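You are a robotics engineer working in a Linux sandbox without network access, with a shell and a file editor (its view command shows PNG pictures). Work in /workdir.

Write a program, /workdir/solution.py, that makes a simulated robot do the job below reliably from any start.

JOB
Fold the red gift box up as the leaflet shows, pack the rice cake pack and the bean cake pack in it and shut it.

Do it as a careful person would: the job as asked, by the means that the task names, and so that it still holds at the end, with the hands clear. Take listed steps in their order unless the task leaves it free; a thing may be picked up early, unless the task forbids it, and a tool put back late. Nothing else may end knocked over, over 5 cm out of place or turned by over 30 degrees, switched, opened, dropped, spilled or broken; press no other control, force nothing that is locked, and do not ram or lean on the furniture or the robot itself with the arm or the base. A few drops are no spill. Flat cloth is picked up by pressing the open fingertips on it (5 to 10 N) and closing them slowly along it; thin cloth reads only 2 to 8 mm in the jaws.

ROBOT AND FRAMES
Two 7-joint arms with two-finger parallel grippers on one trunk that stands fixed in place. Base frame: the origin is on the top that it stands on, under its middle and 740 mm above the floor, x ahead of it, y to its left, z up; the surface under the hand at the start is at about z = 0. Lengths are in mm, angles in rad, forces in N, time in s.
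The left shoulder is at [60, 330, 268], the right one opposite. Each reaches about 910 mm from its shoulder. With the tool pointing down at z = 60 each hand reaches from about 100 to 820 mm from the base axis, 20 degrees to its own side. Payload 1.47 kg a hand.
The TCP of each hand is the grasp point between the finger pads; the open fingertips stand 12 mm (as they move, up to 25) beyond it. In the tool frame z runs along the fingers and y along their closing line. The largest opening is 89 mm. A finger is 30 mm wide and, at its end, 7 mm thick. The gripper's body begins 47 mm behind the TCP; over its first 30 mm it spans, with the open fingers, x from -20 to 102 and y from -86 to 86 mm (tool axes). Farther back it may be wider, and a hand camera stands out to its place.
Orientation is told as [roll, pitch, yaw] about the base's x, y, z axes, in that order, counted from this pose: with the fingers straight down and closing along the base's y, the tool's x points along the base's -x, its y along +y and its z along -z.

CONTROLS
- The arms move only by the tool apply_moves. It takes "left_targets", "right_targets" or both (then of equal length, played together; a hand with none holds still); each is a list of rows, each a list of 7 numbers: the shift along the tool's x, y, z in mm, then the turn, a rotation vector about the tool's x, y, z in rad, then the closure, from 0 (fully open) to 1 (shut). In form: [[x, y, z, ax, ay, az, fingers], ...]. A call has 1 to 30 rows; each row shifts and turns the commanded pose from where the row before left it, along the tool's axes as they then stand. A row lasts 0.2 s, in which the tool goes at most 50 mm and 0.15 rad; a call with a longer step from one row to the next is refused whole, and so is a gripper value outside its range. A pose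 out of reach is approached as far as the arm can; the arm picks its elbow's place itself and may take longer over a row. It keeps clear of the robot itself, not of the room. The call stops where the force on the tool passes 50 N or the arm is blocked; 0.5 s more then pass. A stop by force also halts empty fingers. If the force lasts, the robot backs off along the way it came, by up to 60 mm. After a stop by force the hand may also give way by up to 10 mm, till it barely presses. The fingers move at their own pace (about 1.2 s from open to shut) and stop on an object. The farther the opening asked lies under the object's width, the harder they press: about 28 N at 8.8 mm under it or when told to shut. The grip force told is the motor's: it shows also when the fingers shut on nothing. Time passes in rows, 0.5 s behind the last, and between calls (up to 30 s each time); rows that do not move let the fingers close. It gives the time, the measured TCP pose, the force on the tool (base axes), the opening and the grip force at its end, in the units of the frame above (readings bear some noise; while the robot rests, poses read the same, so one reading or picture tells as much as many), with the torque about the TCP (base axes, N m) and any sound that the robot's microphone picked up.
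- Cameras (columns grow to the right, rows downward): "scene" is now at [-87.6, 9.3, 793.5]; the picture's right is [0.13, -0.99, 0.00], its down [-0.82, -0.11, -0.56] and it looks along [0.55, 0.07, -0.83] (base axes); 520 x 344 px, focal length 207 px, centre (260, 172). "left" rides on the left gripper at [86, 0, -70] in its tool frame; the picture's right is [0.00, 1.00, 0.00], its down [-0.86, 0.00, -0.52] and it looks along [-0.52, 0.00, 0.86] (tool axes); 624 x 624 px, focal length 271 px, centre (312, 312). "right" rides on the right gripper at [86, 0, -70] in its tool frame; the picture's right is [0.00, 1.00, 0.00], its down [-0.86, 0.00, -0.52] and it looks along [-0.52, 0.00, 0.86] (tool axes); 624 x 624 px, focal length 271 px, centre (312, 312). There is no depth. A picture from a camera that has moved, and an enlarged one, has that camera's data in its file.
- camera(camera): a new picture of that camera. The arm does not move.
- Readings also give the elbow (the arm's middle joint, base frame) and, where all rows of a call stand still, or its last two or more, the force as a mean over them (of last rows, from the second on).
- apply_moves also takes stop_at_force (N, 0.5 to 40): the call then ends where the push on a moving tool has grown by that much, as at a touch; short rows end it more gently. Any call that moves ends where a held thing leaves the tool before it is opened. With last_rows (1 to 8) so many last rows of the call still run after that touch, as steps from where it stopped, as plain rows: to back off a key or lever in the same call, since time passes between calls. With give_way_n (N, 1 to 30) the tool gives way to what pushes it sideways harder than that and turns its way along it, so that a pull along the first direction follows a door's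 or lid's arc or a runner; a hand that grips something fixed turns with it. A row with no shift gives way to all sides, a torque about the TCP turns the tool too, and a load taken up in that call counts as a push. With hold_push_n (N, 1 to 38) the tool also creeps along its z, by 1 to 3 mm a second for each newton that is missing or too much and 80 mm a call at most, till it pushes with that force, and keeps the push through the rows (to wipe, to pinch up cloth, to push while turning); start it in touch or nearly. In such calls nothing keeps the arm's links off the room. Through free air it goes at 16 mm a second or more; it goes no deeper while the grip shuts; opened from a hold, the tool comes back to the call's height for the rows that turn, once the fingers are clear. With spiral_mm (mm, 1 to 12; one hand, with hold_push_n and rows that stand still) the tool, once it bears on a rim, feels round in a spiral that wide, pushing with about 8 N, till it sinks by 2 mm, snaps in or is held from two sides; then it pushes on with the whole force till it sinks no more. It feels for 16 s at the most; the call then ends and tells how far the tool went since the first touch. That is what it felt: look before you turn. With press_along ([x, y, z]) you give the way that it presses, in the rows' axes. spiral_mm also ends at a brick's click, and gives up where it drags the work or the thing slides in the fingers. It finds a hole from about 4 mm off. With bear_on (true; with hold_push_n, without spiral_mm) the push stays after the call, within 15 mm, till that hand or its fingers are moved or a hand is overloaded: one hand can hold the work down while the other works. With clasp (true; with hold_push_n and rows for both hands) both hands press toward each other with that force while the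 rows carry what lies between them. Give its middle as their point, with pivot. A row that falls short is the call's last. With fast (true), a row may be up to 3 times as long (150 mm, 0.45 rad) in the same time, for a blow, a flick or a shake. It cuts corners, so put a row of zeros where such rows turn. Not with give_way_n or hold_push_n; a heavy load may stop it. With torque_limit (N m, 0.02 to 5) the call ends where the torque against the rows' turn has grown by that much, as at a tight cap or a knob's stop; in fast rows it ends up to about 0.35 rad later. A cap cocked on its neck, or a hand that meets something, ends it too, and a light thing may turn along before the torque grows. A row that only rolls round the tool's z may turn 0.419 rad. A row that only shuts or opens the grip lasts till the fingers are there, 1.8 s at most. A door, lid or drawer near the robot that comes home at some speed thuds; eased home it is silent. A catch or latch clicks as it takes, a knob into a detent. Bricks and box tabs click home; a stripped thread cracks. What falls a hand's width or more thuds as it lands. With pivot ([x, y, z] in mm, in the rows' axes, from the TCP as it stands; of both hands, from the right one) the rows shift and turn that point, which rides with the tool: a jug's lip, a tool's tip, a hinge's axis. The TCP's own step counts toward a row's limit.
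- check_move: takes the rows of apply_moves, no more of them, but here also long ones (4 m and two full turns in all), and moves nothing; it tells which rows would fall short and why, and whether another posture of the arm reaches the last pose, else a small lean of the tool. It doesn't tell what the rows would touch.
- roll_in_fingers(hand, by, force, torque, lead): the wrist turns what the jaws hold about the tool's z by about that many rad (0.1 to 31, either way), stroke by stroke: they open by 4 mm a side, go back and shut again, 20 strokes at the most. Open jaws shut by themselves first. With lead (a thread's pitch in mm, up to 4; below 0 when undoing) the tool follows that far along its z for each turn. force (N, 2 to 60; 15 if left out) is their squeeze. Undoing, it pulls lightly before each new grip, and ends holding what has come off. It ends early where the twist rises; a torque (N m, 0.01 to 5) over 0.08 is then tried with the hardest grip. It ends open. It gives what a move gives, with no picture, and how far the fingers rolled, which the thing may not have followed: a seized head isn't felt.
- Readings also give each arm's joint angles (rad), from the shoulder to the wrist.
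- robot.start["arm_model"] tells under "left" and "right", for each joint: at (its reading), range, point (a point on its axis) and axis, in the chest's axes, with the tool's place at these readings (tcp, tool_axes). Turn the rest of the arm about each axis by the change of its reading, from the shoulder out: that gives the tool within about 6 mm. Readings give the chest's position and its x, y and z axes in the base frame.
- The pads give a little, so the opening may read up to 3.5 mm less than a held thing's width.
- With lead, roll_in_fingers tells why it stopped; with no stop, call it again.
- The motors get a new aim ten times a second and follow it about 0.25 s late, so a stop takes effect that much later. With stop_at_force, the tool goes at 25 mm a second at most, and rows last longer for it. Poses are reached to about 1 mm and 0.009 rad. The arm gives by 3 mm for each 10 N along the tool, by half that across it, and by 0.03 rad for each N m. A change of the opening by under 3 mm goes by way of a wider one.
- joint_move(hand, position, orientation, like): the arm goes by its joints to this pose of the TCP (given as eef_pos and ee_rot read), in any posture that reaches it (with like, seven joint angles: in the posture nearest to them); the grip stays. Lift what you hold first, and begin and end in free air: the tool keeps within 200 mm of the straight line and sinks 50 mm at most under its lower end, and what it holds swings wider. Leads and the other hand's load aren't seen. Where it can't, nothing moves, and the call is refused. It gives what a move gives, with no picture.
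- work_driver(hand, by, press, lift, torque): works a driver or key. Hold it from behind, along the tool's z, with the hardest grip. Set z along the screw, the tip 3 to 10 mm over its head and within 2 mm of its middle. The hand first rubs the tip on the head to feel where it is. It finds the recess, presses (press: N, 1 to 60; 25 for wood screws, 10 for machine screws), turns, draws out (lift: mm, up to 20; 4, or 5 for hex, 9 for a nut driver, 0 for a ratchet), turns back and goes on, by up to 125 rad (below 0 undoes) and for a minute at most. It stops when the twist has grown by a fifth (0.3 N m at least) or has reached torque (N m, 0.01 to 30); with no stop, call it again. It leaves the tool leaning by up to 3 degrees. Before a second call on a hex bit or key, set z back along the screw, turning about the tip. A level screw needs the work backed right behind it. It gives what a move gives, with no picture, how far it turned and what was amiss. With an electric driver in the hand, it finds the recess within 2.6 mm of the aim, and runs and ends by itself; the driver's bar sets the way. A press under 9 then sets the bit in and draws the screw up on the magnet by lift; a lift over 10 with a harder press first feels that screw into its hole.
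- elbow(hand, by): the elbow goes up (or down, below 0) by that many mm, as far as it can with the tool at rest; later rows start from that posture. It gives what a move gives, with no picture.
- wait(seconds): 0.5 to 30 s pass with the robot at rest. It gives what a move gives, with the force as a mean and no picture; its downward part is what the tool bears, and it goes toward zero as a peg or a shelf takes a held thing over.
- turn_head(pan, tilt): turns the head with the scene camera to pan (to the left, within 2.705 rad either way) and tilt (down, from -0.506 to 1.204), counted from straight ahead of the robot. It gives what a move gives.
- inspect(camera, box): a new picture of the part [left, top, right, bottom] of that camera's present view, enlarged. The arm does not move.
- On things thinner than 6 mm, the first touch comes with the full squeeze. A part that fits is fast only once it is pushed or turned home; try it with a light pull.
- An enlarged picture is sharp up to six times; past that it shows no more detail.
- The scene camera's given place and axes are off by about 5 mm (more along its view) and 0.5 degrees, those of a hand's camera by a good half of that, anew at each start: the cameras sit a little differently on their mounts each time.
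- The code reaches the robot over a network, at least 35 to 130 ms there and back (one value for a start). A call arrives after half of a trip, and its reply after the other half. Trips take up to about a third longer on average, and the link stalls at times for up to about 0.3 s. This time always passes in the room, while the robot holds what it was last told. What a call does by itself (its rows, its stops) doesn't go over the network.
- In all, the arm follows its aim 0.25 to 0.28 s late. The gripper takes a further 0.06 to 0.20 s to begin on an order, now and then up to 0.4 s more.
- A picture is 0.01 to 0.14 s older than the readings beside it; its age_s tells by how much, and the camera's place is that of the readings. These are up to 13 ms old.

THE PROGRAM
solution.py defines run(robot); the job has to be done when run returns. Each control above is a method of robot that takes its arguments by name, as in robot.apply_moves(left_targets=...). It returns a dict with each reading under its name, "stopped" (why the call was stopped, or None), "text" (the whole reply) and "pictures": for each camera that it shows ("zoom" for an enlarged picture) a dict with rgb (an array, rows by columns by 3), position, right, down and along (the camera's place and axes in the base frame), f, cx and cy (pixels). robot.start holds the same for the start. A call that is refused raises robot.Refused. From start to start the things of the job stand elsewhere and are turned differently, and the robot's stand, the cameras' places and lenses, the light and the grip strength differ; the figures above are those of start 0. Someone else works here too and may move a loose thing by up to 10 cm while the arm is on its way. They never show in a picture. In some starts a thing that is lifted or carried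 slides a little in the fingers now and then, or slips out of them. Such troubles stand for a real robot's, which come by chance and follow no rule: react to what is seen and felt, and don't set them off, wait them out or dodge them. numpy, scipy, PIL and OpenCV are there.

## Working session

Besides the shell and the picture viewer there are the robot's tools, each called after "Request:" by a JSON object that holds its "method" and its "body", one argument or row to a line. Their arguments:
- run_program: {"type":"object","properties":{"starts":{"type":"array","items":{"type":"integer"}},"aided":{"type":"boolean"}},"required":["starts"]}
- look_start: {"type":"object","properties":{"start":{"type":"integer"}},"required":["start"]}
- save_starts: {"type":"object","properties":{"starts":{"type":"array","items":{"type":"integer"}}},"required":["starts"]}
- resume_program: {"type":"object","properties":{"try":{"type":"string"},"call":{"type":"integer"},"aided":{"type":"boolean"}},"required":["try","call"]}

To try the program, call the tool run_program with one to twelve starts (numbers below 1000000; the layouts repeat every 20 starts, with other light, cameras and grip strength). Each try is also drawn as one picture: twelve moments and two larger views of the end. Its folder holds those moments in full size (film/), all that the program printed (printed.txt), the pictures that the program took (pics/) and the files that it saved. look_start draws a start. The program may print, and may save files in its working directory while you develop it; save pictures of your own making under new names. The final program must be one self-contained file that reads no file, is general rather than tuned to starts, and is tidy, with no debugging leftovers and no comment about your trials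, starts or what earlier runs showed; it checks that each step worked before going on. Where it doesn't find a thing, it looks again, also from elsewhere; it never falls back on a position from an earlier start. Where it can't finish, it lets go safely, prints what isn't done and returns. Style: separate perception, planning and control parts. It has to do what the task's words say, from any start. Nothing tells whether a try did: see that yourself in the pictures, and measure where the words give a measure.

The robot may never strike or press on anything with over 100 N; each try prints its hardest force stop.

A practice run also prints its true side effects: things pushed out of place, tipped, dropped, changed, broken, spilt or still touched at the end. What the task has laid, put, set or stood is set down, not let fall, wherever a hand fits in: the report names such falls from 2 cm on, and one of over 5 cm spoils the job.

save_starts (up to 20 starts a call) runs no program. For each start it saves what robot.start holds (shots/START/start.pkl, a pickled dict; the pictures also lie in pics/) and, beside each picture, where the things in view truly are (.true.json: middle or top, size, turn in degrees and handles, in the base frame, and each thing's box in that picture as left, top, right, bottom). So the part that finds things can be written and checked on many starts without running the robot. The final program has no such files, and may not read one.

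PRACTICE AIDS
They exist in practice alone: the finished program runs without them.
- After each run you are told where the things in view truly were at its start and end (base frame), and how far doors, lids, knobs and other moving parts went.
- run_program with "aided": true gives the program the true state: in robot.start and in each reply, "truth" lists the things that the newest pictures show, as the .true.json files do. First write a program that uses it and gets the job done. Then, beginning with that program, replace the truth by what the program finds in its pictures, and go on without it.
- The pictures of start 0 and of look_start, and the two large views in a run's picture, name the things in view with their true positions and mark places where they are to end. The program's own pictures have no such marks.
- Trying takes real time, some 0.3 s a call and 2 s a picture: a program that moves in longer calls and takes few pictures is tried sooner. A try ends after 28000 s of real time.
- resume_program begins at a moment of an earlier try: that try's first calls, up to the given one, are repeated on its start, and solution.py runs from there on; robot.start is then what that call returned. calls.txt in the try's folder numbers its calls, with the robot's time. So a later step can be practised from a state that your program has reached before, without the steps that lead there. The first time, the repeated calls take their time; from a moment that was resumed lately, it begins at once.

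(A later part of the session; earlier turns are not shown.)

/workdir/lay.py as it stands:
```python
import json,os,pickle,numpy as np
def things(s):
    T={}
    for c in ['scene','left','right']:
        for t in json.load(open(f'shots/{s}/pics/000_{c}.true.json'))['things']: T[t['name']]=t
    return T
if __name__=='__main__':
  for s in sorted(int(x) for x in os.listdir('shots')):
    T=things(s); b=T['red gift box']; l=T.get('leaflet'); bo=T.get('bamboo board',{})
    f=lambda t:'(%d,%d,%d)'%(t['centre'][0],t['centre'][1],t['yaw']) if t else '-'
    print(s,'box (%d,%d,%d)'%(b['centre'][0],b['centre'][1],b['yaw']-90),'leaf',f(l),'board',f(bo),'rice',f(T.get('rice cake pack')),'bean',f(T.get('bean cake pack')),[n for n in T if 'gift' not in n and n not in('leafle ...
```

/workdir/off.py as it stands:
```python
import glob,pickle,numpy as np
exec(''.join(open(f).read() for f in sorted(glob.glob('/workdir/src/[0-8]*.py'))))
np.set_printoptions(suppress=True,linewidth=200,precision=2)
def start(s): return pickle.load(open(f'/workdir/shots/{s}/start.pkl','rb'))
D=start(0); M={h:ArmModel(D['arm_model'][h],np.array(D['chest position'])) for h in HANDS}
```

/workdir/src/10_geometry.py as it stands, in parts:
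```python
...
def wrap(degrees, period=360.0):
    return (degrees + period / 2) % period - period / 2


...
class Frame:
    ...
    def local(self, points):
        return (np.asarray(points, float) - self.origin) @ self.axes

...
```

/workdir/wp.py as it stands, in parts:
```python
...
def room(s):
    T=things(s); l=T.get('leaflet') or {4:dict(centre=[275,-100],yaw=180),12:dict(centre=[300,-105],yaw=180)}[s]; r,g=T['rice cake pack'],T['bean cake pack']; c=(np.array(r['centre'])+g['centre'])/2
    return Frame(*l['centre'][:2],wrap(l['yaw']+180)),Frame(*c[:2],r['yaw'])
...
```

View /workdir/start0/pics/000_scene.png

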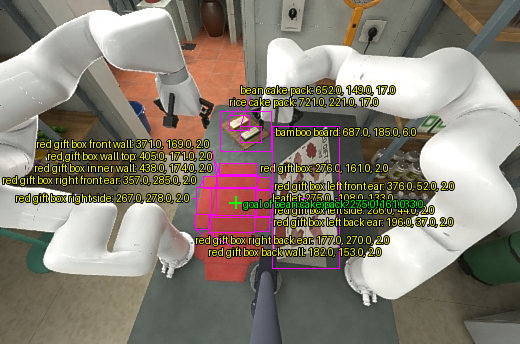

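View /workdir/v/leaf.png

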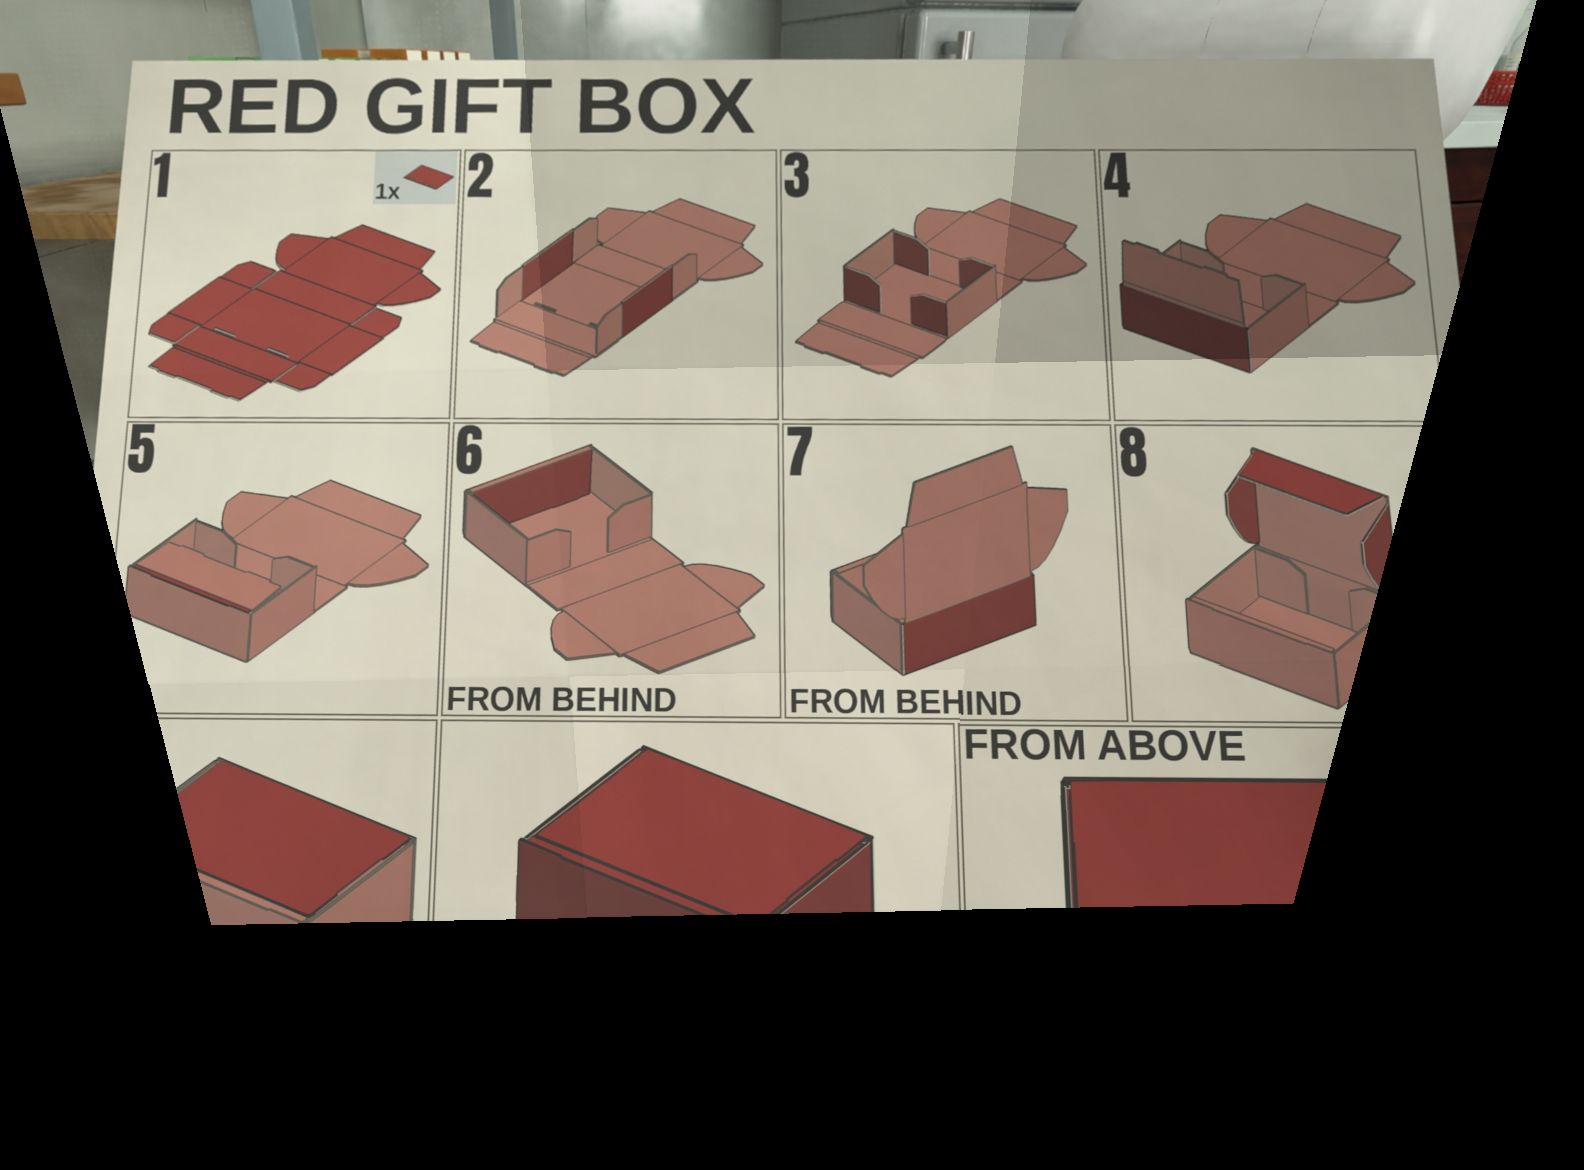

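View /workdir/runs/039_start9/film.png

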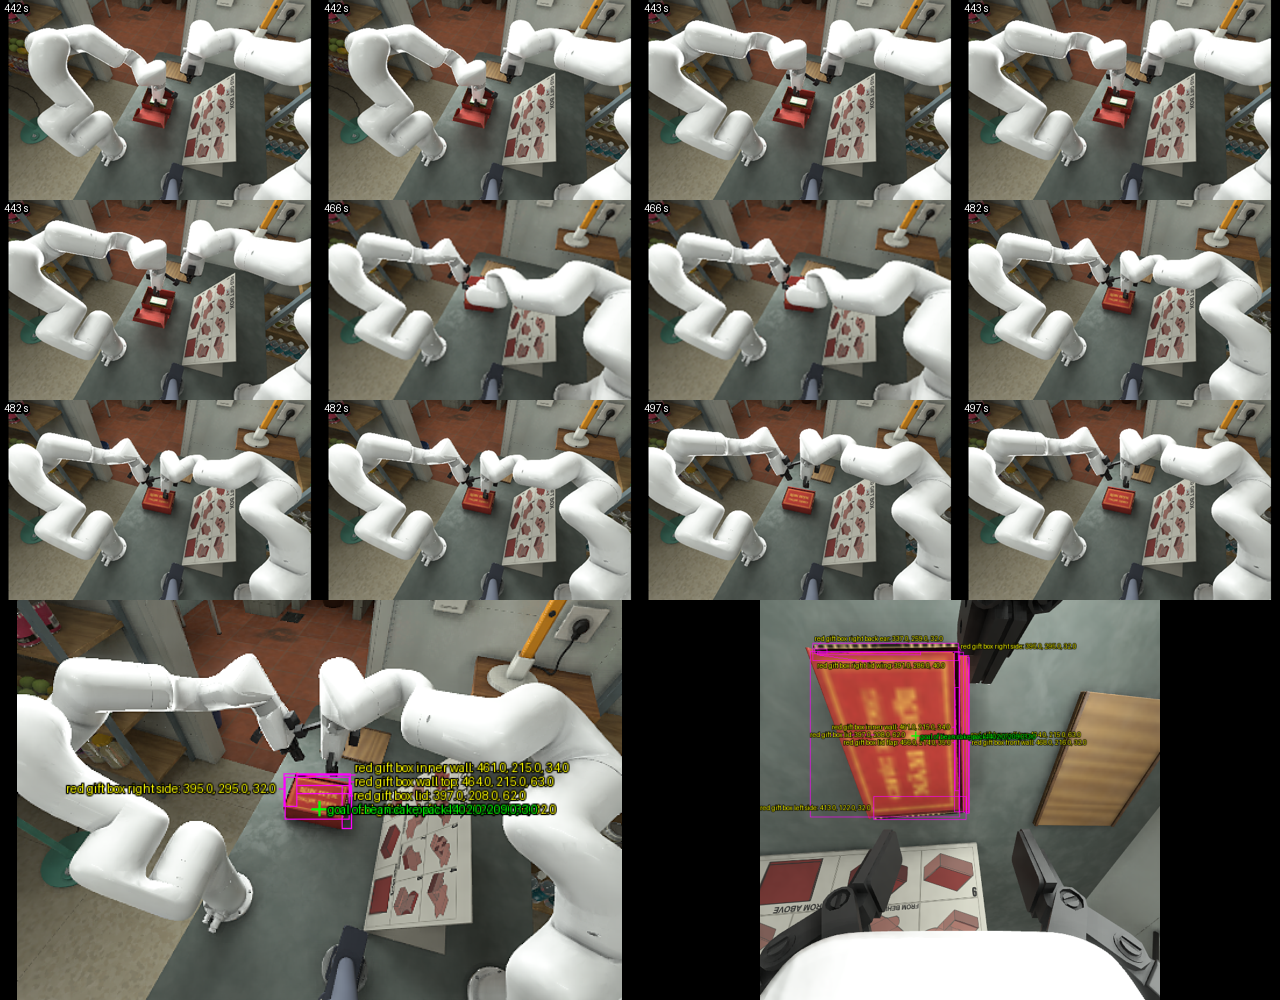

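```bash
cd /workdir && cat runs/039_start9/log.txt; sed -n '/^def body/,$p' runs/039_start9/solution.py; python - <<'E'
import json
for t in json.load(open('shots/9/pics/000_scene.true.json'))['things']: print(t)
E
```

```text
1 camera scene wt=80 iw=99 fw=90 beL=88 beR=86 sL=90 sR=89 feR=90 bw=38 wL=100 wR=100 box=402,210,2,y5,t0 rice=394,208,12,y95,t0 bean=394,208,30,y95,t0
2 446 hover L 460,295,151 w56 F0,0,-1 o0 e46 
3 448 hover L 460,295,151 w0 F1,0,0 o0 e46 
4 449 hold_down L 460,295,102 w0 F0,0,-1 o0 e44 
5 450 hold_down L 460,295,92 w0 F-3,0,9 o0 e44 rice=394,208,13,y95,t0 bean=394,208,31,y95,t0
6 451 press L 460,295,92 w0 F-2,1,12 o0 e45 rice=394,208,12,y95,t0 bean=394,208,30,y95,t0
7 455 hover R 149,148,224 w0 F0,0,1 o10 e0 c213 fl=48
8 456 shut R 149,149,78 w0 F0,0,-1 o10 e-3 c158 
9 457 shut R 200,152,131 w0 F0,0,0 o10 e-2 c183 bw=45
10 459 shut R 269,158,174 w0 F0,-1,-1 o9 e-1 c204 beR=88 bw=69 lid=3
11 460 shut R 324,163,181 w0 F0,0,0 o10 e-1 c200 beL=90 beR=90 bw=88 lid=5 rice=394,208,13,y95,t0 bean=394,208,31,y95,t0
12 462 shut R 363,167,161 w0 F-1,0,0 o10 e0 c187 bw=90 lid=27 box=404,209,2,y6,t0 rice=396,207,12,y96,t0 bean=396,206,30,y96,t0
13 464 shut R 378,168,130 w0 F-1,1,1 o10 e5 c165 lid=46 box=405,209,2,y6,t0 rice=397,207,13,y96,t0 bean=397,206,31,y96,t0
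14 466 shut R 410,171,149 w81 F-1,0,0 o9 e6 c170 lid=39 box=413,204,2,y12,t0 rice=405,202,12,y102,t0 bean=406,201,30,y102,t0
15 468 shut R 422,172,140 w76 F1,-1,3 o9 e1 c177 bw=89 lid=44 fl=69 box=414,204,2,y12,t0 rice=406,202,12,y102,t0
16 469 shut R 424,171,134 w65 F2,-1,2 o10 e0 c176 beR=89 bw=82 lid=57 fl=85 box=413,204,2,y12,t0 rice=405,202,12,y102,t0
17 471 shut R 424,172,129 w56 F2,1,2 o9 e-2 c171 bw=83 lid=60 fl=99 box=409,207,2,y9,t0 rice=400,204,12,y99,t0 bean=401,203,30,y99,t0
18 472 shut R 428,172,122 w52 F2,2,2 o9 e-3 c163 bw=84 lid=63 fl=109
19 473 shut R 434,173,111 w52 F2,0,2 o10 e-5 c148 bw=85 lid=68 wR=99 fl=110 box=408,207,2,y8,t0 rice=399,205,12,y98,t0 bean=400,204,30,y98,t0
20 475 shut R 438,173,104 w54 F2,0,2 o9 e-6 c134 bw=86 lid=72 wL=99 fl=101 box=405,209,2,y6,t0 rice=396,207,12,y96,t0 bean=397,206,30,y96,t0
21 477 shut R 441,173,97 w55 F3,1,3 o9 e-7 c116 lid=75 fl=98 box=404,209,2,y6,t0 bean=396,206,30,y96,t0
22 479 shut R 444,174,105 w82 F-1,2,1 o9 e1 c161 bw=87 lid=79 fl=96
23 480 shut R 446,174,102 w82 F-2,-2,5 o8 e1 c159 lid=82 fl=95
24 481 shut R 448,175,94 w82 F-4,-2,8 o7 e0 c156 lid=84 fl=94
25 482 shut R 451,174,83 w80 F0,-1,2 o8 e-1 c150 beR=90 bw=88 lid=92 fl=88
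26 camera scene 
27 inspect scene 
28 486 body R 450,174,82 w80 F1,0,1 o9 e-1 c150 lid=93 fl=87
29 487 rise R 450,174,184 w80 F0,0,1 o9 e-1 c174 
30 490 body R 450,174,184 w80 F0,0,0 o9 e-1 c174 
31 491 rise L 459,295,151 w0 F0,0,0 o0 e46 
32 496 body L 460,295,152 w0 F-1,0,0 o0 e46 
33 inspect scene 
def body(spy,arms,eyes,job):
    arms.aim['left'].opening=56; arms.aim['right'].opening=0
    job.leaflet,job.board=Frame(313,-99,5),Frame(705,173,180); spy.T['leaflet']=dict(centre=[313,-99],yaw=5)
    spy.camera(camera='scene')
    job.shut(); snap(spy)
    arms.wait(3); job.rise('right',170); arms.wait(2); job.rise('left'); arms.wait(5); snap(spy)
{'name': 'red gift box', 'centre': [316.0, 162.0, 2.0], 'size': [173.0, 128.0, 3.0], 'yaw': 96.0, 'tilt': 0, 'foot_top_z': [0.0, 3.0], 'box': [233, 181, 292, 224]}
{'name': 'rice cake pack', 'centre': [705.0, 223.0, 17.0], 'size': [100.0, 48.0, 18.0], 'yaw': 180.0, 'tilt': 0, 'foot_top_z': [8.0, 26.0], 'box': [271, 108, 289, 129]}
{'name': 'red gift box inside', 'top': [314.0, 162.0, 3.0], 'size': [146.0, 91.0], 'yaw': 96.0}
{'name': 'bean cake pack', 'centre': [705.0, 123.0, 17.0], 'size': [100.0, 48.0, 18.0], 'yaw': 180.0, 'tilt': 0, 'foot_top_z': [8.0, 26.0], 'box': [295, 113, 312, 135]}
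{'name': 'leaflet', 'centre': [313.0, -99.0, 133.0], 'size': [420.0, 193.0, 265.0], 'yaw': -175.0, 'tilt': 0, 'foot_top_z': [0.0, 265.0], 'box': [298, 125, 392, 305]}
{'name': 'red gift box left front ear', 'centre': [418.0, 55.0, 2.0], 'handles': [[439.0, 70.0, 2.0]], 'moves': 'turns', 'axis': [0.11, -0.99, 0.0], 'pivot': [389.0, 52.0, 2.0], 'now': -0.0, 'shut_open': [90.0, 0.0], 'box': [292, 178, 309, 194]}
{'name': 'red gift box left side', 'centre': [329.0, 45.0, 2.0], 'moves': 'turns', 'axis': [-0.99, -0.11, 0.0], 'pivot': [325.0, 76.0, 2.0], 'now': -0.0, 'shut_open': [90.0, 0.0], 'box': [285, 191, 308, 227]}
{'name': 'red gift box right front ear', 'centre': [393.0, 288.0, 2.0], 'handles': [[416.0, 286.0, 2.0]], 'moves': 'turns', 'axis': [0.11, -0.99, 0.0], 'pivot': [363.0, 286.0, 2.0], 'now': -0.0, 'shut_open': [90.0, 0.0], 'box': [228, 166, 247, 181]}
{'name': 'red gift box wall top', 'centre': [444.0, 176.0, 2.0], 'moves': 'turns', 'axis': [0.11, -0.99, 0.0], 'pivot': [440.0, 176.0, 2.0], 'now': -0.0, 'shut_open': [90.0, 0.0], 'box': [249, 166, 294, 176]}
{'name': 'red gift box front wall', 'centre': [410.0, 172.0, 2.0], 'moves': 'turns', 'axis': [0.11, -0.99, 0.0], 'pivot': [380.0, 169.0, 2.0], 'now': -0.0, 'shut_open': [90.0, 0.0], 'box': [244, 167, 295, 190]}
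{'name': 'red gift box inner wall', 'centre': [477.0, 180.0, 2.0], 'handles': [[499.0, 182.0, 2.0]], 'moves': 'turns', 'axis': [0.11, -0.99, 0.0], 'pivot': [447.0, 176.0, 2.0], 'now': -0.0, 'shut_open': [90.0, 0.0], 'box': [250, 154, 295, 175]}
{'name': 'red gift box left back ear', 'centre': [239.0, 36.0, 2.0], 'handles': [[215.0, 45.0, 2.0]], 'moves': 'turns', 'axis': [-0.11, 0.99, 0.0], 'pivot': [268.0, 38.0, 2.0], 'now': 0.0, 'shut_open': [90.0, 0.0], 'box': [282, 223, 303, 244]}
{'name': 'red gift box right side', 'centre': [303.0, 278.0, 2.0], 'moves': 'turns', 'axis': [0.99, 0.11, 0.0], 'pivot': [306.0, 248.0, 2.0], 'now': -0.0, 'shut_open': [90.0, 0.0], 'box': [216, 178, 243, 211]}
{'name': 'red gift box back wall', 'centre': [222.0, 152.0, 2.0], 'moves': 'turns', 'axis': [-0.11, 0.99, 0.0], 'pivot': [252.0, 155.0, 2.0], 'now': -0.0, 'shut_open': [90.0, 0.0], 'box': [228, 212, 284, 242]}
{'name': 'red gift box right back ear', 'centre': [214.0, 268.0, 2.0], 'handles': [[192.0, 262.0, 2.0]], 'moves': 'turns', 'axis': [-0.11, 0.99, 0.0], 'pivot': [243.0, 272.0, 2.0], 'now': 0.0, 'shut_open': [90.0, 0.0], 'box': [213, 208, 233, 228]}
{'name': 'bamboo board', 'centre': [705.0, 173.0, 6.0], 'size': [170.0, 220.0, 12.0], 'yaw': 180.0, 'tilt': 0, 'foot_top_z': [0.0, 12.0], 'box': [260, 103, 322, 145]}
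```

```bash
cd /workdir && python - <<'E'
from off import *
from wp import room
from lay import things
print(D['arm_model']['left']['range'])
for s in [x for x in range(20) if x!=13]:
    d=start(s); L,B=room(s); T=things(s); b=T['red gift box']
    r=np.array(d['right_eef_pos']); l=np.array(d['left_eef_pos']); p=d['pictures']['scene']
    print(s,'R',r.round(),'reach %d'%np.linalg.norm(r[:2]-[60,-330]),'inleaf',L.local(r)[:2].round(),'L',l.round(),L.local(l)[1].round(),'box',L.local(b['centre'])[:2].round(),round(wrap(b['yaw']-90-L.yaw)),'board',B.origin[:2].round(),round(B.yaw),'cam',np.round(p['position']),np.round(d['head pan, tilt'],2))
print(d.keys()); print(p.keys())
E
```

```text
[[-3.05433, 3.05433], [-2.02458, 2.05949], [-3.05433, 3.05433], [-0.05236, 3.15905], [-3.05433, 3.05433], [-1.65806, 3.10669], [-3.05433, 3.05433]]
0 R [462.  19. 260.] reach 532 inleaf [189. 124.] L [368. 281. 342.] 387.0 box [  6. 269.] 4 board [686. 185.] 136 cam [-88.   9. 794.] [0.13 0.98]
1 R [462. -31. 269.] reach 500 inleaf [184.  40.] L [394. 505. 273.] 580.0 box [ 38. 255.] -1 board [672. 249.] -56 cam [-87.  12. 794.] [0.16 0.96]
2 R [455. -84. 249.] reach 465 inleaf [111.  21.] L [380. 265. 310.] 371.0 box [ 56. 266.] -16 board [762. 128.] -31 cam [-88.  35. 803.] [0.45 0.86]
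3 R [390. -42. 311.] reach 437 inleaf [102.  75.] L [426. 359. 255.] 476.0 box [ 18. 285.] 12 board [714. 146.] 42 cam [-91.  24. 793.] [0.34 0.98]
4 R [ 422. -503.  286.] reach 400 inleaf [ 147. -403.] L [439. 305. 286.] 405.0 box [ -3. 261.] -15 board [667.  95.] 170 cam [-88.   3. 792.] [0.04 1.  ]
5 R [387. -59. 291.] reach 424 inleaf [88. 25.] L [367. 408. 337.] 481.0 box [ 64. 267.] 2 board [688. 154.] -27 cam [-88.  12. 794.] [0.17 0.97]
6 R [390. -38. 301.] reach 440 inleaf [ 6. 92.] L [375. 271. 329.] 396.0 box [  3. 371.] 31 board [810. 108.] 12 cam [-84.  28. 804.] [0.36 0.84]
7 R [315. -59. 240.] reach 371 inleaf [ 6. 28.] L [364. 286. 342.] 371.0 box [ 19. 249.] 1 board [673.  60.] -79 cam [-87.  18. 796.] [0.24 0.95]
8 R [453. -96. 280.] reach 457 inleaf [91. 20.] L [373. 274. 322.] 397.0 box [ 76. 265.] 2 board [834.  76.] -113 cam [-83.  17. 801.] [0.22 0.88]
9 R [461. -42. 241.] reach 493 inleaf [152.  44.] L [432. 474. 254.] 560.0 box [ 26. 260.] 1 board [705. 173.] 180 cam [-90.  26. 795.] [0.35 0.96]
10 R [462. -18. 266.] reach 509 inleaf [102.  65.] L [436. 380. 311.] 463.0 box [ 24. 255.] -11 board [782. 169.] 1 cam [-86.  24. 799.] [0.31 0.91]
11 R [463. -15. 332.] reach 511 inleaf [168. 124.] L [415. 384. 336.] 516.0 box [-10. 298.] 19 board [664.  85.] 135 cam [-90.  22. 794.] [0.31 0.96]
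12 R [ 403. -537.  310.] reach 400 inleaf [ 103. -432.] L [358. 294. 342.] 399.0 box [ 19. 266.] -20 board [712.   6.] 152 cam [-89.  19. 794.] [0.27 0.98]
14 R [ 402. -341.  321.] reach 342 inleaf [185.  74.] L [387.  61. 310.] 337.0 box [ -5. 288.] 10 board [ 770. -302.] -141 cam [-91. -31. 797.] [-0.42  0.93]
15 R [380. -94. 328.] reach 398 inleaf [37. -6.] L [459. 288. 324.] 380.0 box [ -0. 261.] 4 board [792.  67.] 131 cam [-83.  13. 799.] [0.17 0.9 ]
16 R [460. -46. 255.] reach 491 inleaf [143.  60.] L [460. 318. 254.] 424.0 box [-31. 251.] -6 board [640.  96.] 3 cam [-102.   33.  787.] [0.53 1.08]
17 R [390. -36. 307.] reach 441 inleaf [100.  85.] L [426. 479. 297.] 600.0 box [-35. 264.] 2 board [702. 218.] 128 cam [-87.  12. 794.] [0.17 0.96]
18 R [527. -14. 280.] reach 564 inleaf [222.  76.] L [358. 293. 315.] 388.0 box [  0. 271.] -5 board [686.  91.] 138 cam [-88.  18. 796.] [0.25 0.95]
19 R [588. -95. 257.] reach 577 inleaf [217. -49.] L [416. 330. 310.] 394.0 box [143. 306.] -5 board [744. -20.] 154 cam [-82.  -1. 800.] [-0.01  0.9 ]
dict_keys(['stopped', 'text', 'time', 'left_eef_pos', 'left_ee_rot', 'left_contact_force', 'left_wrist_torque', 'left_opening', 'left_grasp_force', 'left_joint angles', 'left_elbow', 'right_eef_pos', 'right_ee_rot', 'right_contact_force', 'right_wrist_torque', 'right_opening', 'right_grasp_force', 'right_joint angles', 'right_elbow', 'chest position', 'chest axes', 'head pan, tilt', 'pictures', 'arm_model'])
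dict_keys(['position', 'right', 'down', 'along', 'f', 'cx', 'cy', 'age_s', 'rgb'])
```

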